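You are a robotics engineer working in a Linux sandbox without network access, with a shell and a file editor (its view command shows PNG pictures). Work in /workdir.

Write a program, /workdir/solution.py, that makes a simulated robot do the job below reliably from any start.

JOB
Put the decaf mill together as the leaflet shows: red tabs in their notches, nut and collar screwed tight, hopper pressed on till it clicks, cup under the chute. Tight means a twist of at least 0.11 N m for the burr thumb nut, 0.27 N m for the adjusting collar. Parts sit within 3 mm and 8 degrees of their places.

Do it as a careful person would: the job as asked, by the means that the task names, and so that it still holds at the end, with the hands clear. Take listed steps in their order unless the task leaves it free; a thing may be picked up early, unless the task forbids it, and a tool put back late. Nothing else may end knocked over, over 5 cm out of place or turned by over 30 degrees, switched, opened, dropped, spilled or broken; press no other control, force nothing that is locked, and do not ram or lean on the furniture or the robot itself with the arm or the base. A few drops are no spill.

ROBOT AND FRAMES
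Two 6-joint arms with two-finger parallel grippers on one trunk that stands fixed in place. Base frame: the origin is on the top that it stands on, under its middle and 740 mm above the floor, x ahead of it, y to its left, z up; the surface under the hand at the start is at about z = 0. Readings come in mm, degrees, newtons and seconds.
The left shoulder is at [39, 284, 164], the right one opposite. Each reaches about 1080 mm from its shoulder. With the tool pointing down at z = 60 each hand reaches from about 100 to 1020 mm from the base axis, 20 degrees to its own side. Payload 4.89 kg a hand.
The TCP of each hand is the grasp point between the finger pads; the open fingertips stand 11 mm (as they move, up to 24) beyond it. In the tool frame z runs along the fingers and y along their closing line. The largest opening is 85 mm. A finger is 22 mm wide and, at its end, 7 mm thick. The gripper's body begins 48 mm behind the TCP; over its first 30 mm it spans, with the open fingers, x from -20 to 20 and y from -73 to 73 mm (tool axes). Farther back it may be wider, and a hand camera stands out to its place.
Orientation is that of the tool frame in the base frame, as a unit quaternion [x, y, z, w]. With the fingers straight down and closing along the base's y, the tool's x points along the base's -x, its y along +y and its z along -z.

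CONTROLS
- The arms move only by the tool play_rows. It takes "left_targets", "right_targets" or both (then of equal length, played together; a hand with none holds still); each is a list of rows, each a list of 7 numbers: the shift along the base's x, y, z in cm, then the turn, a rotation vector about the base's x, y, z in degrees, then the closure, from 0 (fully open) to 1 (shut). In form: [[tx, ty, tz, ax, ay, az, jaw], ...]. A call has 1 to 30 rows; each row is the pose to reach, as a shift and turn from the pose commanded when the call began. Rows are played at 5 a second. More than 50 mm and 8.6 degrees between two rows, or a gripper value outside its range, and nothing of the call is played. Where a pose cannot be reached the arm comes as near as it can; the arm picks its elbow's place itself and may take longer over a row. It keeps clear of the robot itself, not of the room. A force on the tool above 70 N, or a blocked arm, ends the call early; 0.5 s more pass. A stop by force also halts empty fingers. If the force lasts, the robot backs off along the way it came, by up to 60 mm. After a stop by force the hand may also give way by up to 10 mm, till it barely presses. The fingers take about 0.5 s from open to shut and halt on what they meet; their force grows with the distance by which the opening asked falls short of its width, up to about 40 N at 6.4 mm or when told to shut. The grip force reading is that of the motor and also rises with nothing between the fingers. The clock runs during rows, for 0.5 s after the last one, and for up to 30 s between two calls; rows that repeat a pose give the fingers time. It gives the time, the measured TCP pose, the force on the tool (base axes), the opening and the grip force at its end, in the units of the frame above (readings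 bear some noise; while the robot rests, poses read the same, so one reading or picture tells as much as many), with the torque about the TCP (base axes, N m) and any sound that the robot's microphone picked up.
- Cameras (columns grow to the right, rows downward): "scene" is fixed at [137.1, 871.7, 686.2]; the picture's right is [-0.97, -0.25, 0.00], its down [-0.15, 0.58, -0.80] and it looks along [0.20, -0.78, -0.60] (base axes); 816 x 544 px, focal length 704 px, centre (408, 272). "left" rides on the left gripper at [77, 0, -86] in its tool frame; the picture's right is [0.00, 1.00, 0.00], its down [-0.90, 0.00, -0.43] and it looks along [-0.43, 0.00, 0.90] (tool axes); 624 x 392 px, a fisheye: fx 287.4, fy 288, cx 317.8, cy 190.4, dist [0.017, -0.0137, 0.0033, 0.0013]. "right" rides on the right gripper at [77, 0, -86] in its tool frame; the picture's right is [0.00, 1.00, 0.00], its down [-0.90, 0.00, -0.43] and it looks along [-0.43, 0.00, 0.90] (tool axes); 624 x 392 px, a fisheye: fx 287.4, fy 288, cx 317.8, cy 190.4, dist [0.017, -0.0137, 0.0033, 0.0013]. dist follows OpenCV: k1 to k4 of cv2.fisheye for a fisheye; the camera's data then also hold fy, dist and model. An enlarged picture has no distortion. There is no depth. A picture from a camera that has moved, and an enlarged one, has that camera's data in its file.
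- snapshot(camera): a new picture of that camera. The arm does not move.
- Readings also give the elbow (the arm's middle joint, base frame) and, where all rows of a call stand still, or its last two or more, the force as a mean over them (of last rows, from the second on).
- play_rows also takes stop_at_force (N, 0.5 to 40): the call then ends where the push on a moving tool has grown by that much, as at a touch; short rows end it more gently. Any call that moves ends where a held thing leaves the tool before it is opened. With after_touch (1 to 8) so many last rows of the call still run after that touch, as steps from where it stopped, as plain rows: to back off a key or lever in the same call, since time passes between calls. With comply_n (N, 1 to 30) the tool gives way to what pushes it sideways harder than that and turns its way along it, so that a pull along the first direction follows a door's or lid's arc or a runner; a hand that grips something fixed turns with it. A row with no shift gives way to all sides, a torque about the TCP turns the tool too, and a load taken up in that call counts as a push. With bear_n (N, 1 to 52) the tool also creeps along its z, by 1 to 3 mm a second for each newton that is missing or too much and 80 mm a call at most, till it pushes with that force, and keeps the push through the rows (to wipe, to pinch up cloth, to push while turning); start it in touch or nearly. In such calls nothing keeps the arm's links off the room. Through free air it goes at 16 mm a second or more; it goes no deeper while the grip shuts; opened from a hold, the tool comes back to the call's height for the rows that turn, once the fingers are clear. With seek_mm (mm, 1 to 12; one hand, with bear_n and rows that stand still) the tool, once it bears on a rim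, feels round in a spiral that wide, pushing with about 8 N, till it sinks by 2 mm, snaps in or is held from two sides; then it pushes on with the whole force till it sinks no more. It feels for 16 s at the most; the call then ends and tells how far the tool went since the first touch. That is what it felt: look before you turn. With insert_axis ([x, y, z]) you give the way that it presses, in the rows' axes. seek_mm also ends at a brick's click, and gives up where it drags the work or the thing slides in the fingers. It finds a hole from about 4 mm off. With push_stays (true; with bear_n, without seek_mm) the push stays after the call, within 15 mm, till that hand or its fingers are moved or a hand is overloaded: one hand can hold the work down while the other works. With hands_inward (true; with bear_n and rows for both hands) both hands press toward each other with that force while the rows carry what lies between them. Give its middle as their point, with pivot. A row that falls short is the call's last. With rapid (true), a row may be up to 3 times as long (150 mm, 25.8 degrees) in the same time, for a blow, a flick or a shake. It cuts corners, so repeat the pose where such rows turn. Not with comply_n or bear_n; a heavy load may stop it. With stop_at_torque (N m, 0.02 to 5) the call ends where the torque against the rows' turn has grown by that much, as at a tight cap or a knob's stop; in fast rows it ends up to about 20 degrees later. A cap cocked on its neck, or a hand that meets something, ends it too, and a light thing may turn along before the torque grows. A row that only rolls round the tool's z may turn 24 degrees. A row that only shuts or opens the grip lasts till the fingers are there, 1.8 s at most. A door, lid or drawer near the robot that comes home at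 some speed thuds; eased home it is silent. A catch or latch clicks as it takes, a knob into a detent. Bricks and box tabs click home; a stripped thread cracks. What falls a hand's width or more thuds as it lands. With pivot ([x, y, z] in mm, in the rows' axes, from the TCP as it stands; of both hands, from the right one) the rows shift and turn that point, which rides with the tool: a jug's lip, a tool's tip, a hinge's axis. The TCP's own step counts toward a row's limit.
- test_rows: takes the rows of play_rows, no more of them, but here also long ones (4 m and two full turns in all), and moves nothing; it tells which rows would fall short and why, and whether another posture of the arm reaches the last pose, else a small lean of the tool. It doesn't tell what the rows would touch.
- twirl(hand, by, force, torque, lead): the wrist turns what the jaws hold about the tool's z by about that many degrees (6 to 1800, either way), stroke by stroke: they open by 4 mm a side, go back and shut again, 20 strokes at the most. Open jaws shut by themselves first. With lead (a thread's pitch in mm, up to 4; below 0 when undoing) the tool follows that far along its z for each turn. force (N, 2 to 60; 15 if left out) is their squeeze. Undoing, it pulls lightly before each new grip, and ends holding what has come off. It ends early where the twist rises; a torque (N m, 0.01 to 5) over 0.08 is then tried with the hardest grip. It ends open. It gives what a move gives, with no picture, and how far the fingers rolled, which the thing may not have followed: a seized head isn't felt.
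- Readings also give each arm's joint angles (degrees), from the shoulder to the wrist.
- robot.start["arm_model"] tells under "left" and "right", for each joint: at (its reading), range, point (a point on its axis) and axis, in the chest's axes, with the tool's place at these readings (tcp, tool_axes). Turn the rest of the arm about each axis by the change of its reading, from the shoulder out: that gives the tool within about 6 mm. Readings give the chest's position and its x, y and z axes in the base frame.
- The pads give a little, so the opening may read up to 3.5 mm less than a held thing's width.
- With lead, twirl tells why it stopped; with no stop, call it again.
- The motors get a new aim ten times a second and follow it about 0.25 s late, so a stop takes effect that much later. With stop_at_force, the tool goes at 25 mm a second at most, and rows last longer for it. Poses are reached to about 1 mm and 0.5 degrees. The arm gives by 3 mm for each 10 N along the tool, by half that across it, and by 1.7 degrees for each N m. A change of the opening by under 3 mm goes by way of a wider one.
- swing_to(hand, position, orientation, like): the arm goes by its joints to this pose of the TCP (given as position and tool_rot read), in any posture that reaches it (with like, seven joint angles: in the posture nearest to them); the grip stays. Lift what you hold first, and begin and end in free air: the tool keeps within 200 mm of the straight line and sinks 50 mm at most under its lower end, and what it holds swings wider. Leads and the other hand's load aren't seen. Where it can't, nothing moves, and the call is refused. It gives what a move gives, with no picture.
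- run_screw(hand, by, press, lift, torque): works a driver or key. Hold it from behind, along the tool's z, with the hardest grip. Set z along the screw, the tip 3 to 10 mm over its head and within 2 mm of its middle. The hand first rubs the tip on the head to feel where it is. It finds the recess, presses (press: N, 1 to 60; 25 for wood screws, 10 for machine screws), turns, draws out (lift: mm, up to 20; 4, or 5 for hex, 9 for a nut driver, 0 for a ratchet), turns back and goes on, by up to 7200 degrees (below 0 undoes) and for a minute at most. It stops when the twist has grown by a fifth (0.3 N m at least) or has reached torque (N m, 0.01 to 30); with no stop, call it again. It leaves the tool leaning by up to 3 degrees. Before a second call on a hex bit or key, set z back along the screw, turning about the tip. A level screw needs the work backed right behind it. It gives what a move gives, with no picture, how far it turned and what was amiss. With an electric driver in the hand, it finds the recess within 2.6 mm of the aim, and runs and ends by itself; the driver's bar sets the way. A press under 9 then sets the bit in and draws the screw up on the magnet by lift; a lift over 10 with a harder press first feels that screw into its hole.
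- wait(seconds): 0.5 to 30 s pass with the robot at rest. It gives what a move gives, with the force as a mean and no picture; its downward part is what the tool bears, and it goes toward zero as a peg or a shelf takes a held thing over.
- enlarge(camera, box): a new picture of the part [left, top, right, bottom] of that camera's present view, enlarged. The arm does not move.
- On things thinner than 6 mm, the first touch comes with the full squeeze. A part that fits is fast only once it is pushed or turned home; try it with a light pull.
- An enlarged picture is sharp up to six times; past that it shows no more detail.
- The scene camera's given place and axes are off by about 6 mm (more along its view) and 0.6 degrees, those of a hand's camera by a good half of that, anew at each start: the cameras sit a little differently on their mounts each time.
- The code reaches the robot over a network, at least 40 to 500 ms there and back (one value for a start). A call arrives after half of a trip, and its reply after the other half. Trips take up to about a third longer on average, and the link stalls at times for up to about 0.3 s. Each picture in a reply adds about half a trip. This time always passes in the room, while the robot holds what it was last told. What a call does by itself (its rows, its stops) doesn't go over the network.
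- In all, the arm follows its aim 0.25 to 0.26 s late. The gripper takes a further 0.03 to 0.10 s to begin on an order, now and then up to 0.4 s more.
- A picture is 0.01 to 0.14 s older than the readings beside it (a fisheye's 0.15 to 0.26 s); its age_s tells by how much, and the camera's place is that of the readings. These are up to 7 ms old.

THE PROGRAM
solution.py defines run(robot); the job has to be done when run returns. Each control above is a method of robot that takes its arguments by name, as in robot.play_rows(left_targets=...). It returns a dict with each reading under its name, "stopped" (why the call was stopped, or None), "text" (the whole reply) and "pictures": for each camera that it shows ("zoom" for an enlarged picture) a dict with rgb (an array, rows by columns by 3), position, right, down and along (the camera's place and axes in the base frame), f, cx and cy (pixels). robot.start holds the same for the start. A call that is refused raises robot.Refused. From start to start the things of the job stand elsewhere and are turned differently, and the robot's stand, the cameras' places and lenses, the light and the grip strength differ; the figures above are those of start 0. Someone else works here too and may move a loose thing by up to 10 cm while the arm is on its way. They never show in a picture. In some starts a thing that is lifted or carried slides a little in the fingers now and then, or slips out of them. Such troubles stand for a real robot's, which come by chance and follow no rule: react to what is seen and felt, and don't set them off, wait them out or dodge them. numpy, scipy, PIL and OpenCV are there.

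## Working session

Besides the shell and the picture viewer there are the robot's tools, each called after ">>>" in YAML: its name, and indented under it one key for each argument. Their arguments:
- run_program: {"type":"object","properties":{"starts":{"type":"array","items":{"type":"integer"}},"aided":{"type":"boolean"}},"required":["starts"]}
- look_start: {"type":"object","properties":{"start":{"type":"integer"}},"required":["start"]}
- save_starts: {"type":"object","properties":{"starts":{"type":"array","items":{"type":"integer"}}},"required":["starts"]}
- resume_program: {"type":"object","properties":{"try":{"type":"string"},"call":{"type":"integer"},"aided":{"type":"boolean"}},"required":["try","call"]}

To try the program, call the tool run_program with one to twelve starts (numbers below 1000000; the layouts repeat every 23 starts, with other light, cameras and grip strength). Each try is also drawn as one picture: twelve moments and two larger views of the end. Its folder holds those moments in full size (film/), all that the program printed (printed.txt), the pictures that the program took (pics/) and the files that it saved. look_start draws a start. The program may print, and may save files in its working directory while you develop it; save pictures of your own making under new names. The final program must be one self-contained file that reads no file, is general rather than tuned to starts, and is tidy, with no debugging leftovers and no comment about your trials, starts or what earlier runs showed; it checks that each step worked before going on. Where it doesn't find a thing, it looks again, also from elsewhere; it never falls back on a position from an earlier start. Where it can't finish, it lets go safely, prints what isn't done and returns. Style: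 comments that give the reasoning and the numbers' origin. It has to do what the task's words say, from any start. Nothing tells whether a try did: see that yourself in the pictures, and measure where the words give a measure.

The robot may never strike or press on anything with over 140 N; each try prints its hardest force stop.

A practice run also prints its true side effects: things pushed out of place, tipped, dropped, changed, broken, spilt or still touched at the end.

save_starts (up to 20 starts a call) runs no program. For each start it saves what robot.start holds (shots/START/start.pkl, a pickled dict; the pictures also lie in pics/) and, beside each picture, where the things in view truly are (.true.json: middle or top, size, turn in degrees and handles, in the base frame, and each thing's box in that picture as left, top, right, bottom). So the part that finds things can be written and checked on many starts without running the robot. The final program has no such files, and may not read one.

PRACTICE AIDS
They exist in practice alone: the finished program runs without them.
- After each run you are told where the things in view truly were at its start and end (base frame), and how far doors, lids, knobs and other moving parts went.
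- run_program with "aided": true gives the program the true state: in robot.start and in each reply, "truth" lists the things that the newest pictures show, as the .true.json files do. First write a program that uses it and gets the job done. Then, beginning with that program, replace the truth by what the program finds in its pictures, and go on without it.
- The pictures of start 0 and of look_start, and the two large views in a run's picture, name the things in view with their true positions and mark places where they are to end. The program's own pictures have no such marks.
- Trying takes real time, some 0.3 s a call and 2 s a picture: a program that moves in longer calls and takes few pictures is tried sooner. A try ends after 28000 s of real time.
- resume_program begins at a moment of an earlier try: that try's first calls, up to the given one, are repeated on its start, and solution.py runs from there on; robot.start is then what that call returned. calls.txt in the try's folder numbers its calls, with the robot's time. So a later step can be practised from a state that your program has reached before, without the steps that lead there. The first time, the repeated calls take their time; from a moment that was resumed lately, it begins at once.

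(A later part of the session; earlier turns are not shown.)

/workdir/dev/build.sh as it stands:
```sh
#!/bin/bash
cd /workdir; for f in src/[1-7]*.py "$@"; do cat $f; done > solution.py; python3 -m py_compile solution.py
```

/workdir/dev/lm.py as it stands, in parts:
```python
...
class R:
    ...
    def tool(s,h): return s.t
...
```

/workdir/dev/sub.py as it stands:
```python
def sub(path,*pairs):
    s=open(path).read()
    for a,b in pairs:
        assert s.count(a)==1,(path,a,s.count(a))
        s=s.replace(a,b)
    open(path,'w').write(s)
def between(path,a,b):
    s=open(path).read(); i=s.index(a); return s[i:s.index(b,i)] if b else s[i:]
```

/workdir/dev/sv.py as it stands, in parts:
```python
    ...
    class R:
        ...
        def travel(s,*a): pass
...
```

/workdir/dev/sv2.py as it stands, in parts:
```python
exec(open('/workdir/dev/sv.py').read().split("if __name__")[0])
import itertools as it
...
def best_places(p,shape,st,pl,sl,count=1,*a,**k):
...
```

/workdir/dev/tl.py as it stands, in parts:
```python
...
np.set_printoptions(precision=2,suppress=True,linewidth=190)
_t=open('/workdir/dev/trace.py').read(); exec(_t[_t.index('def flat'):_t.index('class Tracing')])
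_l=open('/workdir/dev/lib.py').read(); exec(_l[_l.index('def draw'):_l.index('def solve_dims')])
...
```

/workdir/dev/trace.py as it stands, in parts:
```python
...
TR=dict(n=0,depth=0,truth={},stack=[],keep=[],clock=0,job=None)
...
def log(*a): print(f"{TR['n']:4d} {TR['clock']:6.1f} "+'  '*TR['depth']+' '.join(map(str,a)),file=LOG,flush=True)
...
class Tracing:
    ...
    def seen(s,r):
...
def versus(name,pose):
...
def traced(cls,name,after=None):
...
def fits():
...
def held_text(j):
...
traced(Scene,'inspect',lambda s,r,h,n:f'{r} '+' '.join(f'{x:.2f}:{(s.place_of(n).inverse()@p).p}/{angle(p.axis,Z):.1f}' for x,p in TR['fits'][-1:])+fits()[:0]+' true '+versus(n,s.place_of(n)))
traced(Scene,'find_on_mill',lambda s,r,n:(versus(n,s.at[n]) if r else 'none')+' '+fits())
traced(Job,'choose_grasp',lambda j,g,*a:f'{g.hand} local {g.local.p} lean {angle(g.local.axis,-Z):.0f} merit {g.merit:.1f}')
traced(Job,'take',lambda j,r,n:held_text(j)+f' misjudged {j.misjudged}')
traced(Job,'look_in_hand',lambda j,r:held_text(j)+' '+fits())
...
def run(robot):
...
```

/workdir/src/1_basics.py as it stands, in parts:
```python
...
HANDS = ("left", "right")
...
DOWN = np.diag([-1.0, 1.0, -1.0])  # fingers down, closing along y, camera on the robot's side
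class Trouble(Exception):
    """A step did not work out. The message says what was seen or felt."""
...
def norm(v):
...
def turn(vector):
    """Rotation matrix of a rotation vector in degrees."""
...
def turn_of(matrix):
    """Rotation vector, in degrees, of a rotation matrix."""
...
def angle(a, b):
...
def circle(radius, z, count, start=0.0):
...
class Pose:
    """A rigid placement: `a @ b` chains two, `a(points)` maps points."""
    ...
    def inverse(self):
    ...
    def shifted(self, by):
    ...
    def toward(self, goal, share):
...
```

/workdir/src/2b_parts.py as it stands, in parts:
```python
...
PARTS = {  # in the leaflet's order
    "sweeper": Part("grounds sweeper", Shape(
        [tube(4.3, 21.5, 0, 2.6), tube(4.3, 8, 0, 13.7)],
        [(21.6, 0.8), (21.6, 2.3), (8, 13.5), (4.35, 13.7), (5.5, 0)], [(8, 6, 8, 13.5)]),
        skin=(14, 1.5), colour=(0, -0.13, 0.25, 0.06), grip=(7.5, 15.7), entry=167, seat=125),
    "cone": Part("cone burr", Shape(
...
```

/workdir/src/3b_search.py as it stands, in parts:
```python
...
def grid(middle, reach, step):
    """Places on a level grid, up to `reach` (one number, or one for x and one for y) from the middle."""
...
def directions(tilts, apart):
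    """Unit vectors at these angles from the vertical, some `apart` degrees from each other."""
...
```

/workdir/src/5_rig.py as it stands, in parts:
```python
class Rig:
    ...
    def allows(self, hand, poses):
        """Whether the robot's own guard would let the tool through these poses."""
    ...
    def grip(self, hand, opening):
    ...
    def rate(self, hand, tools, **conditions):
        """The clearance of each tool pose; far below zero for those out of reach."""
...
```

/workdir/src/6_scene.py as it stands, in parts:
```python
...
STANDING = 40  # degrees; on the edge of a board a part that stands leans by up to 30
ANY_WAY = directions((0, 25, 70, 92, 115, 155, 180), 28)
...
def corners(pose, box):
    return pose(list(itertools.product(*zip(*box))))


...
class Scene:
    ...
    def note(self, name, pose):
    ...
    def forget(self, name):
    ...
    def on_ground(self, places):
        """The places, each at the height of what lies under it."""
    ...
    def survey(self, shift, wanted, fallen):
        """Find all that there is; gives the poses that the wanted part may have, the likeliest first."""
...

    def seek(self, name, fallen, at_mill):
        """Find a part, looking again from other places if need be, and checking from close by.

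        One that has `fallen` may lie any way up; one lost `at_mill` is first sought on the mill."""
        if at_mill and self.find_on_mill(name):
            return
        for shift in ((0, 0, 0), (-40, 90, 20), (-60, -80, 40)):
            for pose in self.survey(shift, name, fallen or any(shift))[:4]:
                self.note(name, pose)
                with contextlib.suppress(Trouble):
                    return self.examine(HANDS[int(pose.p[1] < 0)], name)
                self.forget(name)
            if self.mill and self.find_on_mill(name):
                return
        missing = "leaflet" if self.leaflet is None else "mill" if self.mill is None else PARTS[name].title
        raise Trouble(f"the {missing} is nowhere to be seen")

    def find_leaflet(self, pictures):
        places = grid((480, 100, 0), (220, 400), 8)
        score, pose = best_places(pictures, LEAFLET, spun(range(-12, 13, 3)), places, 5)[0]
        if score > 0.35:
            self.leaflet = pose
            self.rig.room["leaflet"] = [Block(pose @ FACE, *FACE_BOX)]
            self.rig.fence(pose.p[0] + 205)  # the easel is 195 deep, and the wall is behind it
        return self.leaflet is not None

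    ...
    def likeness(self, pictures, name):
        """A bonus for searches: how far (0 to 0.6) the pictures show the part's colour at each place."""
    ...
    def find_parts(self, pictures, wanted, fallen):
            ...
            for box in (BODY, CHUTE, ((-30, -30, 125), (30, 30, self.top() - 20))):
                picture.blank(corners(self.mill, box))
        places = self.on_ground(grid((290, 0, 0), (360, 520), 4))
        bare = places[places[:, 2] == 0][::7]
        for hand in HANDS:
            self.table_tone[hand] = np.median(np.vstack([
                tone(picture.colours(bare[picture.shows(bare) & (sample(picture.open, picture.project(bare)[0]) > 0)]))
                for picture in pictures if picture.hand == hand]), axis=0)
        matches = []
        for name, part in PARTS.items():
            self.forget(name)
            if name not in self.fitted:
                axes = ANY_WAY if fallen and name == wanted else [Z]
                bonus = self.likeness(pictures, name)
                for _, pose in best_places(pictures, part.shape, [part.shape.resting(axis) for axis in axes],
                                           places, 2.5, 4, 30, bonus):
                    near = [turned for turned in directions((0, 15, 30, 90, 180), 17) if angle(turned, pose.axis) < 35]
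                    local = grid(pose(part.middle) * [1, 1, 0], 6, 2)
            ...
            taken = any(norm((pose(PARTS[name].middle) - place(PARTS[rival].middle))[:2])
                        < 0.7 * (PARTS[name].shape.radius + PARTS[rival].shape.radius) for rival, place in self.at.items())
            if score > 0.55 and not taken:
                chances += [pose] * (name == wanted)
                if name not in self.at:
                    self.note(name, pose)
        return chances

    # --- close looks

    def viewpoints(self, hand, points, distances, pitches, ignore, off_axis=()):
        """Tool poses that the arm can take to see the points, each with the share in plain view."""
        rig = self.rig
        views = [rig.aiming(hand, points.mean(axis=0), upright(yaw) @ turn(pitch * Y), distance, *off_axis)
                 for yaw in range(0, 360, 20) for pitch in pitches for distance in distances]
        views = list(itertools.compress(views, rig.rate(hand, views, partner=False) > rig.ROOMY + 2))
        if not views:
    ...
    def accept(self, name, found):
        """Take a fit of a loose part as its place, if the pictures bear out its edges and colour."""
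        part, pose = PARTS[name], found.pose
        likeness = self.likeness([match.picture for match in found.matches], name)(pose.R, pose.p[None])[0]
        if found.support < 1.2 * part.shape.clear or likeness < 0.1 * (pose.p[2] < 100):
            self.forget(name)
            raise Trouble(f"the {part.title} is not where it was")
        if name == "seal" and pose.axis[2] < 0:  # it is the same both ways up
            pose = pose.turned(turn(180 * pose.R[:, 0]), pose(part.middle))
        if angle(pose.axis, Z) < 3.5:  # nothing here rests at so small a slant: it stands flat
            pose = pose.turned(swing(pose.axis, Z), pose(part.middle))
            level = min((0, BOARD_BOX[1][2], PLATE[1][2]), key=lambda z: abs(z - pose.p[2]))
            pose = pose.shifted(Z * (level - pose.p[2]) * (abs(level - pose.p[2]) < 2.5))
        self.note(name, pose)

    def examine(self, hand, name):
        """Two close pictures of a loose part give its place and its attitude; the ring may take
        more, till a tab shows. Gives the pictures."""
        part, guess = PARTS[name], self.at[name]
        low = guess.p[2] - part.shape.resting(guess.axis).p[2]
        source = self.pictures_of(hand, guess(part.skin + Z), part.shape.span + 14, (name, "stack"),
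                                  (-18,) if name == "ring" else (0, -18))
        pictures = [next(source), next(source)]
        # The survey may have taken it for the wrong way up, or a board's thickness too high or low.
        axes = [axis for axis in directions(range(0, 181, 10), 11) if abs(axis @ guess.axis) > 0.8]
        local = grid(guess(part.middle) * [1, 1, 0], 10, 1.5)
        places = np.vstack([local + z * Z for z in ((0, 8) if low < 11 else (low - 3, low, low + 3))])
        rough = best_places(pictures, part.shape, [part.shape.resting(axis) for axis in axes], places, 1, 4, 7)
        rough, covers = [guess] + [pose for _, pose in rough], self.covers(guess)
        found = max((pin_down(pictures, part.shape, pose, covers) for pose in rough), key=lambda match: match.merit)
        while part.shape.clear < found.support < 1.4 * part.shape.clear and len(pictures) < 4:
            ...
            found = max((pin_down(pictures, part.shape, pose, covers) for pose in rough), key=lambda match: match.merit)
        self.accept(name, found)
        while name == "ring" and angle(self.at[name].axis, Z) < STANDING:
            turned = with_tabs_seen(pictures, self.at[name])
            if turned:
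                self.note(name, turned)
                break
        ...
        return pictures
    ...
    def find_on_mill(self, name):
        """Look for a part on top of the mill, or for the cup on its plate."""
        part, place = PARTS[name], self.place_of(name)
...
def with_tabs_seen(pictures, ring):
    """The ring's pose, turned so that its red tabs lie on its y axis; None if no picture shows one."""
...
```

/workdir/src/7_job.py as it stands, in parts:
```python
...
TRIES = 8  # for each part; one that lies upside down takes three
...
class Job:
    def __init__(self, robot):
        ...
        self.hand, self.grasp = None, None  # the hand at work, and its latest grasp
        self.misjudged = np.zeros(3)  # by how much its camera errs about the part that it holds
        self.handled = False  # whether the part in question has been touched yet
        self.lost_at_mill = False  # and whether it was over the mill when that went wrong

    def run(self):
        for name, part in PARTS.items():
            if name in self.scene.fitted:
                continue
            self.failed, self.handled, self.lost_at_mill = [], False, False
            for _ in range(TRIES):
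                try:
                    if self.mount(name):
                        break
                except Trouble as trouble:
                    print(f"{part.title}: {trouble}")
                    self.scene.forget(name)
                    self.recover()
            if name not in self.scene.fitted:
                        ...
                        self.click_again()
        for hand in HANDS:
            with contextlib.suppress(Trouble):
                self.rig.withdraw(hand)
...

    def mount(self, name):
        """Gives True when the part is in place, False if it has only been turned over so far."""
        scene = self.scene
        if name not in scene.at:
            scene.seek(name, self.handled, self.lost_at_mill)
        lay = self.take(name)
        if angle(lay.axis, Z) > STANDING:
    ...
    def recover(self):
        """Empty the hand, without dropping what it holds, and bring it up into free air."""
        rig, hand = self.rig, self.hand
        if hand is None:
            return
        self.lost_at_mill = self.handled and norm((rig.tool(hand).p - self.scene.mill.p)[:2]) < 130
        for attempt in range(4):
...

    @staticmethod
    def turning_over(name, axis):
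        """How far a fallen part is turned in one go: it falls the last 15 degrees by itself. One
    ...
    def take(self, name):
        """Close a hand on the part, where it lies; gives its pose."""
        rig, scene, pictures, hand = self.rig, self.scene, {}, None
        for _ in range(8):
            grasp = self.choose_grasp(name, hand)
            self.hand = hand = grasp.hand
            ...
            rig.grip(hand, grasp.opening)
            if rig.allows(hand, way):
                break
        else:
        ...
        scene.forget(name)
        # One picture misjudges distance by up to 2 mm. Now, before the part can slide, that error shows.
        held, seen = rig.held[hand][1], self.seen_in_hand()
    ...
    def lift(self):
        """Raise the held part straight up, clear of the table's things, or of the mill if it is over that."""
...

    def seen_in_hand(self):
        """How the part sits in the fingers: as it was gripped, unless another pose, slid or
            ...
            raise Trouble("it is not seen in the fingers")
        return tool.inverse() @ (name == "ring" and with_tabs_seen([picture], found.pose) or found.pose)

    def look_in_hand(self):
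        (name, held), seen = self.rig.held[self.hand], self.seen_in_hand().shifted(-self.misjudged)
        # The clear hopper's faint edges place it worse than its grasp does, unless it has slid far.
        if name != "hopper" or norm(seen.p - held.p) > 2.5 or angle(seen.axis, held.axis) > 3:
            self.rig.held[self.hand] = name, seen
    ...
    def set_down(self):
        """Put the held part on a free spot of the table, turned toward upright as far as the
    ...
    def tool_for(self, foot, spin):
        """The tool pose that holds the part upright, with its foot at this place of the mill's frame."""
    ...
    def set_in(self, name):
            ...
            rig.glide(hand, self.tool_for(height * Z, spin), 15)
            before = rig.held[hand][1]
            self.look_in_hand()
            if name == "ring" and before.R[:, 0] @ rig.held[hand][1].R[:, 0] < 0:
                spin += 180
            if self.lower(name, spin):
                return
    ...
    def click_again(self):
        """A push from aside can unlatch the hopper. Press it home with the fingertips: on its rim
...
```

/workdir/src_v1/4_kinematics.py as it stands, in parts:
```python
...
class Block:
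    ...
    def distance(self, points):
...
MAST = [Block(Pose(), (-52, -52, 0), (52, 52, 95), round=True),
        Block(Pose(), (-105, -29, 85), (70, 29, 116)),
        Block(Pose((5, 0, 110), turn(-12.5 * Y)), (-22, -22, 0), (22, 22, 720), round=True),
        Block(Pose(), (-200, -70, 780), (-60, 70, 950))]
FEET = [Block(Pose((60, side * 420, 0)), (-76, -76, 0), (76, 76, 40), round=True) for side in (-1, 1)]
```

```bash
cd /workdir; pkill -f sv2.py; cat > /tmp/e.py <<'E'
import sys; sys.path.insert(0,'/workdir/dev')
from sub import sub,between
S='/workdir/src/6_scene.py'; J='/workdir/src/7_job.py'
sub(S,(between(S,'    def seek(self','    def find_leaflet'),'''    def chances(self, name, fallen, at_mill):
        """Poses that a part may have, the likeliest first, looking from ever new places.

        One that has `fallen` may lie any way up; one lost `at_mill` is first sought on the mill."""
        last_seen = [self.at[name]] if name in self.at else []
        if at_mill and not last_seen:
            yield from self.find_on_mill(name)
        for shift in ((0, 0, 0), (-40, 90, 20), (-60, -80, 40)):
            found = self.survey(shift, name, fallen or any(shift))
            if self.mill:
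                yield from last_seen * (not any(shift)) + found[:4]
                yield from self.find_on_mill(name)

    def seek(self, name, fallen, at_mill):
        """Look over the table afresh and find a part, checking each chance from close by."""
        for pose in self.chances(name, fallen, at_mill):
            self.note(name, pose)
            with contextlib.suppress(Trouble):
                return self.examine(HANDS[int(pose.p[1] < 0)], name)
            self.forget(name)
        missing = "leaflet" if self.leaflet is None else "mill" if self.mill is None else PARTS[name].title
        raise Trouble(f"the {missing} is nowhere to be seen")

'''),
(between(S,'        matches = []\n        for name, part in PARTS.items():','    # --- close looks'),'''        matches = [match for name in PARTS if name not in self.fitted for match in self.matches(pictures, name, [Z], places)]
        if fallen:  # lying down, a small part can look like a piece of a larger one: leave those out
            self.allot([match for match in matches if match[0] != wanted])
            for name, pose in self.at.items():
                apart = np.linalg.norm((places - pose(PARTS[name].middle))[:, :2], axis=1)
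                places = places[apart > PARTS[name].shape.radius + 0.7 * PARTS[wanted].shape.radius]
            matches += self.matches(pictures, wanted, ANY_WAY, places)
        return [pose for name, pose in self.allot(matches) if name == wanted]

    def matches(self, pictures, name, axes, places):
        """A part's name, score and pose for its four best matches with its axis about one of these ways."""
        part, bonus = PARTS[name], self.likeness(pictures, name)
        for _, pose in best_places(pictures, part.shape, map(part.shape.resting, axes), places, 2.5, 4, 30, bonus):
            near = [axis for axis in directions((0, 15, 30, 90, 180), 17) if angle(axis, pose.axis) < 35] + [pose.axis]
            local = grid(pose(part.middle) * [1, 1, 0], 6, 2)
            yield name, *best_places(pictures, part.shape, map(part.shape.resting, near),
                                     np.vstack([local, local + 8 * Z, self.on_ground(local)]), 1.5, bonus=bonus)[0]

    def allot(self, matches):
        """Note each part at its best match. The surest go first, and no two parts can be in one
        place; gives the names and poses of all matches that remain possible."""
        possible = []
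        for name in PARTS:
            self.forget(name)
        for name, score, pose in sorted(matches, key=lambda match: -match[1]):
            taken = any(norm((pose(PARTS[name].middle) - place(PARTS[rival].middle))[:2])
                        < 0.7 * (PARTS[name].shape.radius + PARTS[rival].shape.radius) for rival, place in self.at.items())
            if score > 0.55 and not taken:
                possible.append((name, pose))
                if name not in self.at:
                    self.note(name, pose)
        return possible

'''),
('''        if found.support < 1.2 * part.shape.clear or likeness < 0.1 * (pose.p[2] < 100):
''','''        shaded = norm((pose.p - self.mill.p)[:2]) < 20  # within the mill's seat, colours mislead
        if found.support < 1.2 * part.shape.clear or likeness < 0.1 and not shaded:
'''),
('''        """Look for a part on top of the mill, or for the cup on its plate."""''','''        """Look for a part on top of the mill, or for the cup on its plate; gives its pose if it is there."""'''),
('''            self.accept(name, found)
        return name in self.at
''','''            self.accept(name, found)
            yield self.at[name]
'''),
)
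sub(J,('''        self.misjudged = np.zeros(3)  # by how much its camera errs about the part that it holds
''',''),
(between(J,"        # One picture misjudges distance","        return pose\n"),''),
(between(J,"    def seen_in_hand(self):","        rig, hand = self.rig, self.hand\n        name, held = rig.held[hand]\n        part = PARTS[name]\n        picture"),'''    def look_in_hand(self):
        """See how the part sits in the fingers: as it was gripped, unless another pose, slid or
        swung between the pads, fits clearly better."""
'''),
(between(J,'        return tool.inverse() @ (name == "ring"','    @staticmethod\n    def way_out'),'''        seen = tool.inverse() @ (name == "ring" and with_tabs_seen([picture], found.pose) or found.pose)
        # One picture places it to a millimetre, and so did its grasp: where they agree, take the mean.
        agree = norm(seen.p - held.p) < 2.5 and norm(turn_of(seen.R @ held.R.T)) < 2
        rig.held[hand] = name, held.toward(seen, 0.5) if agree else seen

'''),
('''        for _ in range(8):
            grasp = self.choose_grasp''','''        for attempt in range(9):
            grasp = self.choose_grasp'''),
('''            if rig.allows(hand, way):
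''','''            # The hand may come down 2 mm off, so it wants that much room from the guard, if it is to be had.
            if rig.allows(hand, way + [way[-1].shifted(off) for off in circle(2 * (attempt < 5), 0, 4)]):
'''),
('''            before = rig.held[hand][1]
            self.look_in_hand()
            if name == "ring" and before.R[:, 0] @ rig.held[hand][1].R[:, 0] < 0:
                spin += 180
''','''            self.look_in_hand()
'''),
('''                    print(f"{part.title}: {trouble}")
                    self.scene.forget(name)
''','''                    print(f"{part.title}: {trouble}")
                    self.unsure = True
'''),
('''        if name not in scene.at:
            scene.seek(name, self.handled, self.lost_at_mill)
''','''        if self.unsure or name not in scene.at:
            scene.seek(name, self.handled, self.lost_at_mill)
            self.unsure = False
'''),
('''        self.handled = False  # whether''','''        self.unsure = False  # after any trouble, things may no longer be where they were seen
        self.handled = False  # whether'''),
)
E
python3 /tmp/e.py; grep -n "numbers" src/*.py | head -30
```

```text
src/2a_shape.py:26:        points, tangents, numbers = [], [], []
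src/2a_shape.py:30:            numbers += [number] * len(points[-1])
src/2a_shape.py:34:            numbers += [number] * len(points[-1])
src/2a_shape.py:35:        self.fixed = np.vstack(points), np.vstack(tangents), np.array(numbers, int)
src/2a_shape.py:60:        """Points, tangents and edge numbers of all that an eye (in the shape's frame) sees."""
src/2a_shape.py:61:        points, tangents, numbers = ([part] for part in self.fixed)
src/2a_shape.py:71:                numbers.append(np.full(len(points[-1]), number))
src/2a_shape.py:72:        total = sum(map(len, numbers))
src/2a_shape.py:74:        points, tangents, numbers = np.vstack(points)[some], np.vstack(tangents)[some], np.concatenate(numbers)[some]
src/2a_shape.py:77:        return points[keep], tangents[keep], numbers[keep]
src/3_vision.py:89:    """The shape's edge points that the picture shows: places, pixel normals, edge numbers."""
src/3_vision.py:91:    points, tangents, numbers = shape.edges(pose.inverse()(eye))
src/3_vision.py:98:    return points, along[:, ::-1] * [1, -1], numbers[keep]
src/3_vision.py:109:        points, self.normals, self.numbers = visible_edges(picture, shape, pose, covers)
```

```bash
cd /workdir; cat > /tmp/e.py <<'E'
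import sys; sys.path.insert(0,'/workdir/dev')
from sub import sub,between
J='/workdir/src/7_job.py'
sub(J,(between(J,'    def run(self):','        for hand in HANDS:\n            with contextlib'),'''    def run(self):
        for name, part in PARTS.items():
            if not self.persist(name):
                break  # the parts after it would cover its place
            print(f"{part.title}: in place")
            for _ in range(3):
                if "hopper" in self.scene.fitted and not self.rig.latched:
                    with contextlib.suppress(Trouble):
                        self.click_again()
'''),
('''    def mount(self, name):
''','''    def persist(self, name):
        """Work at a part till it is in place; gives whether it is."""
        self.failed, self.handled, self.lost_at_mill = [], False, False
        for _ in range(TRIES):
            try:
                if self.mount(name):
                    return True
            except Trouble as trouble:
                print(f"{PARTS[name].title}: {trouble}")
                self.unsure = True
                self.recover()
        return False

    def mount(self, name):
'''))
T='/workdir/dev/trace.py'
sub(T,("held_text(j)+f' misjudged {j.misjudged}')","held_text(j))"),
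("traced(Scene,'find_on_mill',lambda s,r,n:(versus(n,s.at[n]) if r else 'none')+' '+fits())\n",
"_fom=Scene.find_on_mill\nScene.find_on_mill=lambda s,n:list(_fom(s,n))\ntraced(Scene,'find_on_mill',lambda s,r,n:(versus(n,s.at[n]) if r else 'none')+' '+fits())\n_persist=Job.persist\nJob.persist=lambda j,n:n in j.scene.fitted or _persist(j,n)\n"))
sub('/workdir/dev/sum.py',("""        elif top=='take': line+=' mj'+','.join(re.search(r'misjudged \\[([^\\]]*)\\]',s).group(1).split())\n""",""))
E
python3 /tmp/e.py
cat > dev/drop.py <<'E'

# practice of the recovery alone: let parts fall on purpose, then find them and stand them up again
def _mount2(self,name):
    TR['part']=name; log('=====',f"{name}{TR['n']}"); scene=self.scene
    if self.unsure or name not in scene.at:
        scene.seek(name,self.handled,self.lost_at_mill); self.unsure=False
    t=TR['truth'].get(name); log('##### lies',name,t and (t['centre'],t['tilt']),'seen tilt %.0f'%angle(scene.at[name].axis,Z))
    p=scene.at[name]
    if angle(p.axis,Z)<3 and p.p[2]<10 and norm((p.p-scene.mill.p)[:2])>150 and t and t['tilt']<5: return True
    lay=self.take(name); self.lift()
    if angle(lay.axis,Z)<=STANDING: self.look_in_hand()
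    self.set_down()
    return angle(lay.axis,Z)<=STANDING
def _run(self):
    rig,scene=self.rig,self.scene
    rng=np.random.default_rng(int(abs(rig.tool('left').p[0])*10+abs(rig.tool('right').p[1])*1000))
    names=list(rng.permutation(['hopper','cup']))+list(rng.permutation(['cone','collar','sweeper']))+list(rng.permutation(['ring','lid','nut','seal']))
    names=[str(names[k]) for k in (0,2,1,3,5,4,6)]
    Job.mount=_mount2
    for name in names:
        if TR['clock']>1350: break
        TR['part']=name; self.failed,self.handled,self.lost_at_mill=[],False,False
        try:
            if self.unsure or name not in scene.at: scene.seek(name,False,False); self.unsure=False
            self.take(name); self.lift(); hand=self.hand
            for _ in range(200):
                if rng.random()<.3:
                    off=circle(rng.uniform(0,45),191,1,rng.uniform(0,7))[0]; goal=self.tool_for(off,rng.uniform(0,360)); mode=f'mill {off}'
                else:
                    spot=np.array([rng.uniform(200,450),rng.uniform(-250,250),0]); tilt=rng.uniform(40,110)
                    if min(b.distance(spot+5*Z) for b in MAST+FEET+sum(rig.room.values(),[]))<70: continue
                    goal=Pose(spot+Z*rng.uniform(170,210),turn(rng.uniform(0,360)*Z)@turn(tilt*Y*rng.choice([-1,1]))@DOWN); mode=f'tilt {tilt:.0f} at {spot}'
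                if rig.rate(hand,[goal],partner=False,ignore=('stack',))[0]>16: break
            rig.travel(hand,goal); rig.held[hand]=None; log('##### DROP',name,mode); rig.grip(hand,85)
        except Trouble as e: log('##### could not drop',name,e)
        handled=self.handled; self.unsure=True; self.recover(); ok=False; t0=TR['clock']
        for k in range(TRIES):
            try:
                if self.mount(name): ok=True; break
            except Trouble as e:
                self.unsure=True; self.recover()
                if 'nowhere' in str(e): break
        t=TR['truth'].get(name); log('##### RESULT',name,ok,'tries',k+1,'time %.0f'%(TR['clock']-t0),t and (t['centre'],t['tilt']))
Job.run=_run
E
dev/build.sh dev/trace.py dev/drop.py; time python3 dev/sv.py 029_start65 216 234 nut 1;  python3 dev/sv.py 026_start5 72 90 cone 1
```

```text
[(0.76, array([ 22., 288.,   0.]), 0), (0.39, array([302.,  92.,  14.]), 0), (0.36, array([310.,   8.,  14.]), 0), (0.36, array([250.,  92.,  14.]), 0)]
[(0.83, array([ 23.42, 287.8 ,   2.43]), 15)]
[(0.41, array([301.42,  92.2 ,  10.43]), 15)]
[(0.38, array([308.,   6.,  14.]), 0)]
[(0.38, array([251.5 ,  90.97,  18.7 ]), 30)]
[(0.81, array([ 25.05, 286.93,   3.97]), 25), (0.74, array([ 24.5 , 282.19,  15.34]), 155), (0.69, array([ 29.08, 286.25,   9.78]), 92), (0.69, array([ 15.38, 284.  ,  13.17]), 115)]
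[(0.83, array([ 23.42, 287.8 ,   2.43]), 15)]
[(0.73, array([ 24.5 , 282.19,  15.34]), 155)]
[(0.7, array([ 29.22, 284.91,   9.4 ]), 90)]
[(0.69, array([ 15.38, 284.  ,  13.17]), 115)]
seal [ 264. -168.    8.] tilt 0 err [ 1.   -1.   -0.45]
ring [342. 284.   8.] tilt 0 err [ 0.   1.  -0.2]
lid [126.94 -25.26   9.32] tilt 15 err [ 3.   -0.    4.12]
cup [ 122. -206.    8.] tilt 0 err [ 0.   0.  -0.5]
hopper [ 338. -330.    0.] tilt 0 err [ 0.   -1.   -0.15]
collar [ 84. 104.   0.] tilt 0 err [ 0.   0.  -0.2]
nut [ 23.42 287.8    2.43] tilt 15 err [ 1.   -2.    2.48]
chances [(array([ 23.42, 287.8 ,   2.43]), 15)]
[(0.81, array([ 242., -256.,    8.]), 0), (0.65, array([ 270., -240.,    8.]), 0), (0.65, array([418., 112.,   0.]), 0), (0.63, array([ 242., -224.,    8.]), 0)]
[(0.76, array([ 246.32, -254.73,   15.5 ]), 30)]
[(0.68, array([ 268.21, -237.57,   15.5 ]), 30)]
[(0.89, array([418.64, 120.45,   7.5 ]), 30)]
[(0.68, array([ 248.95, -225.4 ,   15.5 ]), 30)]
[(1.03, array([304.92, -31.07,  29.1 ]), 92), (0.98, array([306.  , -44.46,  28.1 ]), 70), (0.85, array([266.46, -20.  ,  28.1 ]), 70), (0.8, array([416.82, 119.62,   6.34]), 25)]
[(0.89, array([306.92, -31.07,  23.1 ]), 92)]
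[(1.05, array([306.  , -42.46,  14.1 ]), 70)]
[(0.81, array([262.46, -26.  ,  14.1 ]), 70)]
[(0.89, array([418.64, 120.45,   7.5 ]), 30)]
lid [ 244. -254.    8.] tilt 0 err [-2.   -2.   -0.75]
cone [306.   -42.46  14.1 ] tilt 70 err [-112.   -150.      2.17]
collar [438. 226.   8.] tilt 0 err [-3.  -1.  -0.2]
seal [189.05   4.07  13.3 ] tilt 30 err [-1.   -4.   12.24]
nut [253.53 233.11  10.43] tilt 15 err [-3.   -1.    2.48]
ring [290. 292.   8.] tilt 0 err [-3.   2.  -0.2]
cup [492. -16.   0.] tilt 0 err [-3.   0.  -0.5]
hopper [ 456. -296.    8.] tilt 0 err [ 0.   -1.   -0.15]
chances [(array([306.  , -42.46,  14.1 ]), 70), (array([418.64, 120.45,   7.5 ]), 30), (array([418.64, 120.45,   7.5 ]), 30), (array([262.46, -26.  ,  14.1 ]), 70)]
real	0m55.514s
user	0m53.560s
sys	0m0.592s
```

```bash
cd /workdir; cat > /tmp/e.py <<'E'
import sys; sys.path.insert(0,'/workdir/dev')
from sub import sub,between
S='/workdir/src/6_scene.py'
sub(S,('''            taken = any(norm((pose(PARTS[name].middle) - place(PARTS[rival].middle))[:2])
                        < 0.7 * (PARTS[name].shape.radius + PARTS[rival].shape.radius) for rival, place in self.at.items())
''','''            rivals = list(self.at.items()) + [match for match in possible if match[0] == name]
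            taken = any(norm((pose(PARTS[name].middle) - place(PARTS[rival].middle))[:2])
                        < 0.7 * (PARTS[name].shape.radius + PARTS[rival].shape.radius) for rival, place in rivals)
'''))
E
python3 /tmp/e.py; dev/build.sh dev/trace.py dev/drop.py; python3 dev/sv.py 029_start65 216 234 nut 0 | tail -3; python3 -m pyflakes solution.py 2>&1 | head
```

```text
collar [ 84. 104.   0.] tilt 0 err [ 0.   0.  -0.2]
nut [ 23.42 287.8    2.43] tilt 15 err [ 1.   -2.    2.48]
chances [(array([ 23.42, 287.8 ,   2.43]), 15)]
python3.13: No module named pyflakes
```

>>> run_program:
  starts: [69,71,72,73,74,78,80,82,83,87,89]
  aided: true

```text
start 69: the program ran to its end; ended at 1512 s after 711 calls; force stops 0; side effects: decaf collar was dropped, not set down; decaf cup was dropped, not set down; decaf hopper was dropped, not set down; picture: runs/030_start69/film.png
truly, at the start (base frame, mm): decaf mill middle [324.0, 3.0, 84.0], turned -92.0 degrees; grounds sweeper middle [179.0, 43.0, 7.0], turned 26.0 degrees; cone burr middle [475.0, -1.0, 9.0], turned 179.0 degrees; ring burr middle [262.0, 344.0, 23.0], turned -69.0 degrees; hopper seal middle [222.0, -146.0, 13.0], turned 176.0 degrees; small hopper lid middle [538.0, -98.0, 14.0], turned -64.0 degrees; grounds cup middle [359.0, -170.0, 36.0], turned 172.0 degrees; burr thumb nut middle [346.0, 317.0, 15.0], turned -89.0 degrees; adjusting collar middle [410.0, 335.0, 15.0], turned -180.0 degrees; small hopper middle [480.0, -249.0, 41.0], turned -48.0 degrees; mill leaflet middle [612.0, 332.0, 133.0], turned -91.0 degrees; mill parts board middle [340.0, 220.0, 4.0], turned -90.0 degrees; mill fittings board middle [338.0, -177.0, 4.0], turned -89.0 degrees
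truly, at the end (base frame, mm): decaf mill middle [324.0, 3.0, 84.0], turned -92.0 degrees; grounds sweeper middle [541.0, -275.0, 7.0], turned 53.0 degrees; cone burr middle [400.0, -211.0, 17.0], turned 149.0 degrees; ring burr middle [262.0, 345.0, 23.0], turned -69.0 degrees; hopper seal middle [261.0, -174.0, 13.0], turned 44.0 degrees; small hopper lid middle [538.0, -98.0, 14.0], turned -64.0 degrees; grounds cup middle [286.0, 164.0, 36.0], turned 53.0 degrees; burr thumb nut middle [346.0, 319.0, 15.0], turned -89.0 degrees; adjusting collar middle [346.0, 419.0, 9.0], turned -169.0 degrees; small hopper middle [127.0, 212.0, 36.0], turned 25.0 degrees; mill fittings board middle [338.0, -177.0, 4.0], turned -89.0 degrees

start 71: the program ran to its end; ended at 1557 s after 682 calls; force stops 0; side effects: none; picture: runs/030_start71/film.png
truly, at the start (base frame, mm): decaf mill middle [345.0, -38.0, 84.0], turned -92.0 degrees; grounds sweeper middle [398.0, 263.0, 15.0], turned -125.0 degrees; cone burr middle [146.0, 75.0, 9.0], turned -5.0 degrees; ring burr middle [173.0, 2.0, 18.0], turned 61.0 degrees; hopper seal middle [267.0, -376.0, 9.0], turned -5.0 degrees; small hopper lid middle [224.0, -160.0, 22.0], turned -1.0 degrees; grounds cup middle [322.0, -170.0, 36.0], turned 112.0 degrees; burr thumb nut middle [368.0, 184.0, 15.0], turned 164.0 degrees; adjusting collar middle [288.0, 216.0, 17.0], turned 63.0 degrees; small hopper middle [441.0, -160.0, 44.0], turned -83.0 degrees; mill leaflet middle [598.0, 257.0, 133.0], turned -94.0 degrees; mill fittings board middle [340.0, -250.0, 4.0], turned -90.0 degrees; mill parts board middle [340.0, 170.0, 4.0], turned -90.0 degrees
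truly, at the end (base frame, mm): decaf mill middle [345.0, -38.0, 84.0], turned -92.0 degrees; grounds sweeper middle [413.0, 151.0, 15.0], turned 173.0 degrees; cone burr middle [146.0, 75.0, 9.0], turned -5.0 degrees; ring burr middle [173.0, 2.0, 18.0], turned 61.0 degrees; hopper seal middle [267.0, -376.0, 9.0], turned -5.0 degrees; small hopper lid middle [224.0, -160.0, 22.0], turned -1.0 degrees; grounds cup middle [540.0, -315.0, 28.0], turned 50.0 degrees; burr thumb nut middle [296.0, 245.0, 15.0], turned -58.0 degrees; adjusting collar middle [223.0, 107.0, 17.0], turned 93.0 degrees; small hopper middle [372.0, -234.0, 44.0], turned 11.0 degrees; mill parts board middle [340.0, 170.0, 4.0], turned -90.0 degrees; mill leaflet middle [598.0, 257.0, 133.0], turned -94.0 degrees; green t-shirt middle [252.0, 583.0, 44.0]; mill fittings board middle [340.0, -250.0, 4.0], turned -90.0 degrees

start 72: the program ran to its end; ended at 1631 s after 755 calls; force stops 0; side effects: staff tee is still touched; decaf hopper was dropped, not set down; decaf cone was dropped, not set down; decaf ring was dropped, not set down; decaf collar was dropped, not set down; decaf cup was dropped, not set down; picture: runs/030_start72/film.png
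truly, at the start (base frame, mm): decaf mill middle [308.0, -30.0, 84.0], turned -88.0 degrees; grounds sweeper middle [230.0, 97.0, 15.0], turned -24.0 degrees; cone burr middle [447.0, -27.0, 9.0], turned -108.0 degrees; ring burr middle [360.0, 83.0, 26.0], turned 5.0 degrees; hopper seal middle [500.0, -125.0, 5.0], turned 90.0 degrees; small hopper lid middle [267.0, -360.0, 21.0], turned 104.0 degrees; grounds cup middle [155.0, -185.0, 28.0], turned 103.0 degrees; burr thumb nut middle [443.0, -96.0, 7.0], turned 44.0 degrees; adjusting collar middle [333.0, 208.0, 17.0], turned 142.0 degrees; small hopper middle [435.0, -299.0, 44.0], turned -131.0 degrees; mill leaflet middle [594.0, 216.0, 133.0], turned -87.0 degrees; mill parts board middle [344.0, 177.0, 4.0], turned -92.0 degrees; mill fittings board middle [340.0, -250.0, 4.0], turned -90.0 degrees
truly, at the end (base frame, mm): decaf mill middle [308.0, -30.0, 84.0], turned -88.0 degrees; grounds sweeper middle [230.0, 97.0, 15.0], turned -24.0 degrees; cone burr middle [206.0, -195.0, 13.0], turned -75.0 degrees; ring burr middle [355.0, 181.0, 26.0], turned -57.0 degrees; hopper seal middle [500.0, -125.0, 5.0], turned 90.0 degrees; small hopper lid middle [267.0, -360.0, 21.0], turned 104.0 degrees; grounds cup middle [163.0, -211.0, 28.0], turned -95.0 degrees; burr thumb nut middle [443.0, -96.0, 7.0], turned 44.0 degrees; adjusting collar middle [326.0, 346.0, 9.0], turned -152.0 degrees; small hopper middle [361.0, -205.0, 44.0], turned 29.0 degrees; mill parts board middle [344.0, 177.0, 4.0], turned -92.0 degrees; mill leaflet middle [594.0, 216.0, 133.0], turned -87.0 degrees; green t-shirt middle [250.0, 585.0, 42.0]

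start 73: the program ran to its end; ended at 1378 s after 605 calls; force stops 0; side effects: none; picture: runs/030_start73/film.png
truly, at the start (base frame, mm): decaf mill middle [531.0, -10.0, 84.0], turned 97.0 degrees; grounds sweeper middle [289.0, 61.0, 7.0], turned -2.0 degrees; cone burr middle [389.0, 290.0, 17.0], turned -31.0 degrees; ring burr middle [406.0, 143.0, 26.0], turned 94.0 degrees; hopper seal middle [477.0, -138.0, 10.0], turned -66.0 degrees; small hopper lid middle [293.0, -356.0, 14.0], turned -34.0 degrees; grounds cup middle [299.0, -41.0, 28.0], turned 15.0 degrees; burr thumb nut middle [227.0, -83.0, 7.0], turned 14.0 degrees; adjusting collar middle [265.0, 158.0, 17.0], turned -133.0 degrees; small hopper middle [427.0, -287.0, 44.0], turned -53.0 degrees; mill leaflet middle [594.0, 360.0, 133.0], turned -90.0 degrees; mill fittings board middle [340.0, -204.0, 4.0], turned -89.0 degrees; mill parts board middle [345.0, 226.0, 4.0], turned -91.0 degrees
truly, at the end (base frame, mm): decaf mill middle [531.0, -10.0, 84.0], turned 97.0 degrees; grounds sweeper middle [289.0, 61.0, 7.0], turned -2.0 degrees; cone burr middle [331.0, -174.0, 17.0], turned -82.0 degrees; ring burr middle [406.0, 143.0, 26.0], turned 94.0 degrees; hopper seal middle [477.0, -138.0, 10.0], turned -66.0 degrees; small hopper lid middle [293.0, -356.0, 14.0], turned -34.0 degrees; grounds cup middle [108.0, -41.0, 27.0], turned -63.0 degrees; burr thumb nut middle [227.0, -83.0, 7.0], turned 14.0 degrees; adjusting collar middle [527.0, -15.0, 152.0], turned -4.0 degrees; small hopper middle [540.0, -314.0, 36.0], turned -17.0 degrees; mill fittings board middle [340.0, -204.0, 4.0], turned -89.0 degrees; mill parts board middle [345.0, 226.0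, 4.0], turned -91.0 degrees; mill leaflet middle [594.0, 360.0, 133.0], turned -90.0 degrees

start 74: the program ran to its end; ended at 1549 s after 703 calls; force stops 0; side effects: none; picture: runs/030_start74/film.png
truly, at the start (base frame, mm): decaf mill middle [340.0, 10.0, 84.0], turned -90.0 degrees; grounds sweeper middle [208.0, 169.0, 13.0], turned -170.0 degrees; cone burr middle [418.0, 116.0, 15.0], turned -14.0 degrees; ring burr middle [293.0, 290.0, 26.0], turned -89.0 degrees; hopper seal middle [191.0, 6.0, 5.0], turned 49.0 degrees; small hopper lid middle [246.0, -252.0, 22.0], turned -39.0 degrees; grounds cup middle [495.0, -16.0, 28.0], turned -67.0 degrees; burr thumb nut middle [255.0, 233.0, 15.0], turned -8.0 degrees; adjusting collar middle [441.0, 227.0, 17.0], turned -12.0 degrees; small hopper middle [456.0, -295.0, 44.0], turned 101.0 degrees; mill leaflet middle [604.0, 289.0, 133.0], turned -90.0 degrees; mill fittings board middle [348.0, -203.0, 4.0], turned -95.0 degrees; mill parts board middle [338.0, 223.0, 4.0], turned -88.0 degrees
truly, at the end (base frame, mm): decaf mill middle [340.0, 10.0, 84.0], turned -90.0 degrees; grounds sweeper middle [121.0, 175.0, 7.0], turned 128.0 degrees; cone burr middle [418.0, 116.0, 15.0], turned -14.0 degrees; ring burr middle [293.0, 290.0, 26.0], turned -89.0 degrees; hopper seal middle [191.0, 6.0, 5.0], turned 49.0 degrees; small hopper lid middle [405.0, 9.0, 159.0], turned -55.0 degrees; grounds cup middle [122.0, -134.0, 28.0], turned -126.0 degrees; burr thumb nut middle [255.0, 233.0, 15.0], turned -8.0 degrees; adjusting collar middle [540.0, -279.0, 9.0], turned 177.0 degrees; small hopper middle [409.0, -167.0, 44.0], turned 116.0 degrees; mill parts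 board middle [338.0, 223.0, 4.0], turned -88.0 degrees; mill fittings board middle [348.0, -203.0, 4.0], turned -95.0 degrees; mill leaflet middle [604.0, 289.0, 133.0], turned -90.0 degrees

start 78: the program ran to its end; ended at 1450 s after 659 calls; force stops 0; side effects: decaf cone was dropped, not set down; decaf hopper was dropped, not set down; decaf cup was dropped, not set down; picture: runs/030_start78/film.png
truly, at the start (base frame, mm): decaf mill middle [331.0, 19.0, 84.0], turned -94.0 degrees; grounds sweeper middle [210.0, -118.0, 14.0], turned -169.0 degrees; cone burr middle [278.0, 182.0, 17.0], turned -7.0 degrees; ring burr middle [279.0, 350.0, 22.0], turned 113.0 degrees; hopper seal middle [182.0, -9.0, 5.0], turned -74.0 degrees; small hopper lid middle [297.0, -109.0, 22.0], turned 98.0 degrees; grounds cup middle [202.0, -288.0, 33.0], turned -164.0 degrees; burr thumb nut middle [459.0, 127.0, 15.0], turned -114.0 degrees; adjusting collar middle [154.0, 208.0, 9.0], turned 166.0 degrees; small hopper middle [407.0, -294.0, 44.0], turned -61.0 degrees; mill leaflet middle [602.0, 327.0, 133.0], turned -90.0 degrees; mill fittings board middle [340.0, -200.0, 4.0], turned -90.0 degrees; mill parts board middle [340.0, 220.0, 4.0], turned -90.0 degrees
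truly, at the end (base frame, mm): decaf mill middle [331.0, 19.0, 84.0], turned -94.0 degrees; grounds sweeper middle [210.0, -118.0, 14.0], turned -170.0 degrees; cone burr middle [331.0, -350.0, 9.0], turned -149.0 degrees; ring burr middle [279.0, 350.0, 22.0], turned 113.0 degrees; hopper seal middle [182.0, -9.0, 5.0], turned -74.0 degrees; small hopper lid middle [296.0, -106.0, 22.0], turned 98.0 degrees; grounds cup middle [543.0, -119.0, 28.0], turned -137.0 degrees; burr thumb nut middle [459.0, 127.0, 15.0], turned -114.0 degrees; adjusting collar middle [119.0, 139.0, 9.0], turned -132.0 degrees; small hopper middle [514.0, -333.0, 37.0], turned -46.0 degrees; mill fittings board middle [340.0, -200.0, 4.0], turned -90.0 degrees; mill parts board middle [340.0, 220.0, 4.0], turned -90.0 degrees; mill leaflet middle [602.0, 327.0, 133.0], turned -90.0 degrees

start 80: the program ran to its end; ended at 1587 s after 764 calls; force stops 0; side effects: none; picture: runs/030_start80/film.png
truly, at the start (base frame, mm): decaf mill middle [328.0, -43.0, 84.0], turned -88.0 degrees; grounds sweeper middle [468.0, -27.0, 7.0], turned -102.0 degrees; cone burr middle [287.0, 137.0, 17.0], turned -18.0 degrees; ring burr middle [356.0, 187.0, 26.0], turned -16.0 degrees; hopper seal middle [166.0, -63.0, 5.0], turned -92.0 degrees; small hopper lid middle [276.0, -366.0, 20.0], turned 122.0 degrees; grounds cup middle [232.0, 69.0, 36.0], turned -21.0 degrees; burr thumb nut middle [323.0, 303.0, 7.0], turned 58.0 degrees; adjusting collar middle [155.0, 166.0, 9.0], turned 33.0 degrees; small hopper middle [461.0, -172.0, 44.0], turned 55.0 degrees; mill leaflet middle [600.0, 258.0, 133.0], turned -88.0 degrees; mill fittings board middle [340.0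, -250.0, 4.0], turned -90.0 degrees
truly, at the end (base frame, mm): decaf mill middle [328.0, -44.0, 84.0], turned -88.0 degrees; grounds sweeper middle [264.0, -212.0, 15.0], turned -78.0 degrees; cone burr middle [399.0, -245.0, 17.0], turned 44.0 degrees; ring burr middle [354.0, 187.0, 26.0], turned -15.0 degrees; hopper seal middle [121.0, -173.0, 5.0], turned -52.0 degrees; small hopper lid middle [507.0, -329.0, 14.0], turned 4.0 degrees; grounds cup middle [399.0, 220.0, 36.0], turned 28.0 degrees; burr thumb nut middle [323.0, 303.0, 7.0], turned 58.0 degrees; adjusting collar middle [154.0, 140.0, 9.0], turned -80.0 degrees; small hopper middle [540.0, -164.0, 36.0], turned 27.0 degrees; mill fittings board middle [340.0, -250.0, 4.0], turned -90.0 degrees; mill parts board middle [340.0, 170.0, 4.0], turned -90.0 degrees; mill leaflet middle [600.0, 258.0, 133.0], turned -88.0 degrees

start 82: the program ran to its end; ended at 1738 s after 688 calls; force stops 0; side effects: none; picture: runs/030_start82/film.png
truly, at the start (base frame, mm): decaf mill middle [460.0, -66.0, 84.0], turned 88.0 degrees; grounds sweeper middle [138.0, -189.0, 7.0], turned 80.0 degrees; cone burr middle [424.0, 251.0, 17.0], turned -40.0 degrees; ring burr middle [333.0, 323.0, 18.0], turned -97.0 degrees; hopper seal middle [166.0, 0.0, 5.0], turned 55.0 degrees; small hopper lid middle [356.0, -255.0, 22.0], turned -101.0 degrees; grounds cup middle [177.0, -98.0, 28.0], turned 175.0 degrees; burr thumb nut middle [383.0, 32.0, 7.0], turned -2.0 degrees; adjusting collar middle [291.0, 114.0, 17.0], turned -28.0 degrees; small hopper middle [551.0, -316.0, 36.0], turned 144.0 degrees; mill leaflet middle [614.0, 218.0, 133.0], turned -91.0 degrees; mill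 fittings board middle [333.0, -259.0, 4.0], turned -92.0 degrees
truly, at the end (base frame, mm): decaf mill middle [460.0, -66.0, 84.0], turned 88.0 degrees; grounds sweeper middle [103.0, -141.0, 7.0], turned 80.0 degrees; cone burr middle [423.0, 250.0, 17.0], turned -44.0 degrees; ring burr middle [333.0, 323.0, 18.0], turned -97.0 degrees; hopper seal middle [166.0, 0.0, 5.0], turned 55.0 degrees; small hopper lid middle [386.0, -214.0, 22.0], turned -79.0 degrees; grounds cup middle [150.0, 161.0, 28.0], turned 175.0 degrees; burr thumb nut middle [383.0, 32.0, 7.0], turned -2.0 degrees; adjusting collar middle [505.0, -345.0, 30.0], turned 23.0 degrees; small hopper middle [493.0, -288.0, 36.0], turned 128.0 degrees; mill fittings board middle [334.0, -259.0, 4.0], turned -92.0 degrees; mill parts board middle [331.0, 172.0, 4.0], turned -88.0 degrees; mill leaflet middle [614.0, 218.0, 133.0], turned -91.0 degrees

start 83: the program ran to its end; ended at 1402 s after 528 calls; force stops 0; side effects: none; picture: runs/030_start83/film.png
truly, at the start (base frame, mm): decaf mill middle [350.0, 0.0, 84.0], turned -102.0 degrees; grounds sweeper middle [141.0, 50.0, 7.0], turned 11.0 degrees; cone burr middle [323.0, 204.0, 17.0], turned 83.0 degrees; ring burr middle [295.0, 263.0, 26.0], turned -176.0 degrees; hopper seal middle [314.0, -130.0, 13.0], turned -35.0 degrees; small hopper lid middle [157.0, -158.0, 14.0], turned 135.0 degrees; grounds cup middle [310.0, -226.0, 36.0], turned 73.0 degrees; burr thumb nut middle [307.0, 101.0, 7.0], turned -101.0 degrees; adjusting collar middle [391.0, 260.0, 17.0], turned -94.0 degrees; small hopper middle [153.0, -36.0, 36.0], turned -94.0 degrees; mill leaflet middle [601.0, 329.0, 133.0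], turned -90.0 degrees; mill parts board middle [340.0, 220.0, 4.0], turned -90.0 degrees; mill fittings board middle [340.0, -200.0, 4.0], turned -90.0 degrees
truly, at the end (base frame, mm): decaf mill middle [350.0, 0.0, 84.0], turned -102.0 degrees; grounds sweeper middle [227.0, -50.0, 7.0], turned -104.0 degrees; cone burr middle [300.0, 101.0, 12.0], turned 121.0 degrees; ring burr middle [295.0, 263.0, 26.0], turned -176.0 degrees; hopper seal middle [314.0, -130.0, 13.0], turned -35.0 degrees; small hopper lid middle [157.0, -158.0, 14.0], turned 135.0 degrees; grounds cup middle [126.0, -9.0, 28.0], turned -121.0 degrees; burr thumb nut middle [323.0, 103.0, 7.0], turned -93.0 degrees; adjusting collar middle [391.0, 260.0, 17.0], turned -94.0 degrees; small hopper middle [119.0, 199.0, 36.0], turned 120.0 degrees; mill parts board middle [340.0, 220.0, 4.0], turned -90.0 degrees; mill fittings board middle [340.0, -200.0, 4.0], turned -90.0 degrees; mill leaflet middle [601.0, 329.0, 133.0], turned -90.0 degrees

start 87: the program ran to its end; ended at 1387 s after 661 calls; force stops 0; side effects: none; picture: runs/030_start87/film.png
truly, at the start (base frame, mm): decaf mill middle [331.0, 29.0, 84.0], turned -81.0 degrees; grounds sweeper middle [425.0, 338.0, 12.0], turned -149.0 degrees; cone burr middle [245.0, 236.0, 17.0], turned 162.0 degrees; ring burr middle [214.0, 336.0, 22.0], turned -133.0 degrees; hopper seal middle [455.0, -155.0, 13.0], turned 179.0 degrees; small hopper lid middle [216.0, -271.0, 21.0], turned -40.0 degrees; grounds cup middle [133.0, -116.0, 28.0], turned -172.0 degrees; burr thumb nut middle [306.0, 127.0, 15.0], turned 110.0 degrees; adjusting collar middle [428.0, 170.0, 17.0], turned -139.0 degrees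; small hopper middle [342.0, -189.0, 44.0], turned -154.0 degrees; mill leaflet middle [589.0, 282.0, 133.0], turned -88.0 degrees; mill fittings board middle [344.0, -193.0, 4.0], turned -90.0 degrees; mill parts board middle [340.0, 220.0, 4.0], turned -90.0 degrees
truly, at the end (base frame, mm): decaf mill middle [331.0, 29.0, 84.0], turned -81.0 degrees; grounds sweeper middle [365.0, -349.0, 7.0], turned 110.0 degrees; cone burr middle [64.0, -12.0, 12.0], turned 55.0 degrees; ring burr middle [214.0, 336.0, 22.0], turned -133.0 degrees; hopper seal middle [365.0, -174.0, 13.0], turned -109.0 degrees; small hopper lid middle [216.0, -271.0, 21.0], turned -40.0 degrees; grounds cup middle [191.0, -96.0, 28.0], turned 148.0 degrees; burr thumb nut middle [306.0, 127.0, 15.0], turned 110.0 degrees; adjusting collar middle [121.0, 140.0, 9.0], turned -173.0 degrees; small hopper middle [540.0, -304.0, 36.0], turned 140.0 degrees; mill fittings board middle [345.0, -193.0, 4.0], turned -90.0 degrees; mill parts board middle [340.0, 220.0, 4.0], turned -90.0 degrees; mill leaflet middle [589.0, 282.0, 133.0], turned -88.0 degrees

start 89: the program ran to its end; ended at 1117 s after 576 calls; force stops 0; side effects: none; picture: runs/030_start89/film.png
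truly, at the start (base frame, mm): decaf mill middle [336.0, 5.0, 84.0], turned -91.0 degrees; grounds sweeper middle [238.0, 108.0, 13.0], turned 93.0 degrees; cone burr middle [228.0, 320.0, 17.0], turned -60.0 degrees; ring burr middle [186.0, 13.0, 18.0], turned -156.0 degrees; hopper seal middle [162.0, 140.0, 5.0], turned 80.0 degrees; small hopper lid middle [170.0, -242.0, 18.0], turned 71.0 degrees; grounds cup middle [451.0, -167.0, 36.0], turned -94.0 degrees; burr thumb nut middle [404.0, 365.0, 7.0], turned -24.0 degrees; adjusting collar middle [302.0, 243.0, 17.0], turned 111.0 degrees; small hopper middle [326.0, -221.0, 44.0], turned -88.0 degrees; mill leaflet middle [621.0, 323.0, 133.0], turned -90.0 degrees; green t-shirt middle [252.0, 633.0, 44.0]; mill fittings board middle [332.0, -197.0, 4.0], turned -97.0 degrees
truly, at the end (base frame, mm): decaf mill middle [336.0, 5.0, 84.0], turned -91.0 degrees; grounds sweeper middle [537.0, -140.0, 7.0], turned 147.0 degrees; cone burr middle [540.0, 0.0, 9.0], turned 136.0 degrees; ring burr middle [186.0, 13.0, 18.0], turned -156.0 degrees; hopper seal middle [120.0, 175.0, 5.0], turned 34.0 degrees; small hopper lid middle [170.0, -242.0, 18.0], turned 71.0 degrees; grounds cup middle [124.0, -110.0, 28.0], turned 29.0 degrees; burr thumb nut middle [503.0, -315.0, 7.0], turned -8.0 degrees; adjusting collar middle [297.0, 222.0, 17.0], turned 111.0 degrees; small hopper middle [365.0, -211.0, 44.0], turned -4.0 degrees; mill parts board middle [340.0, 219.0, 4.0], turned -90.0 degrees; mill fittings board middle [332.0, -197.0, 4.0], turned -97.0 degrees
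```

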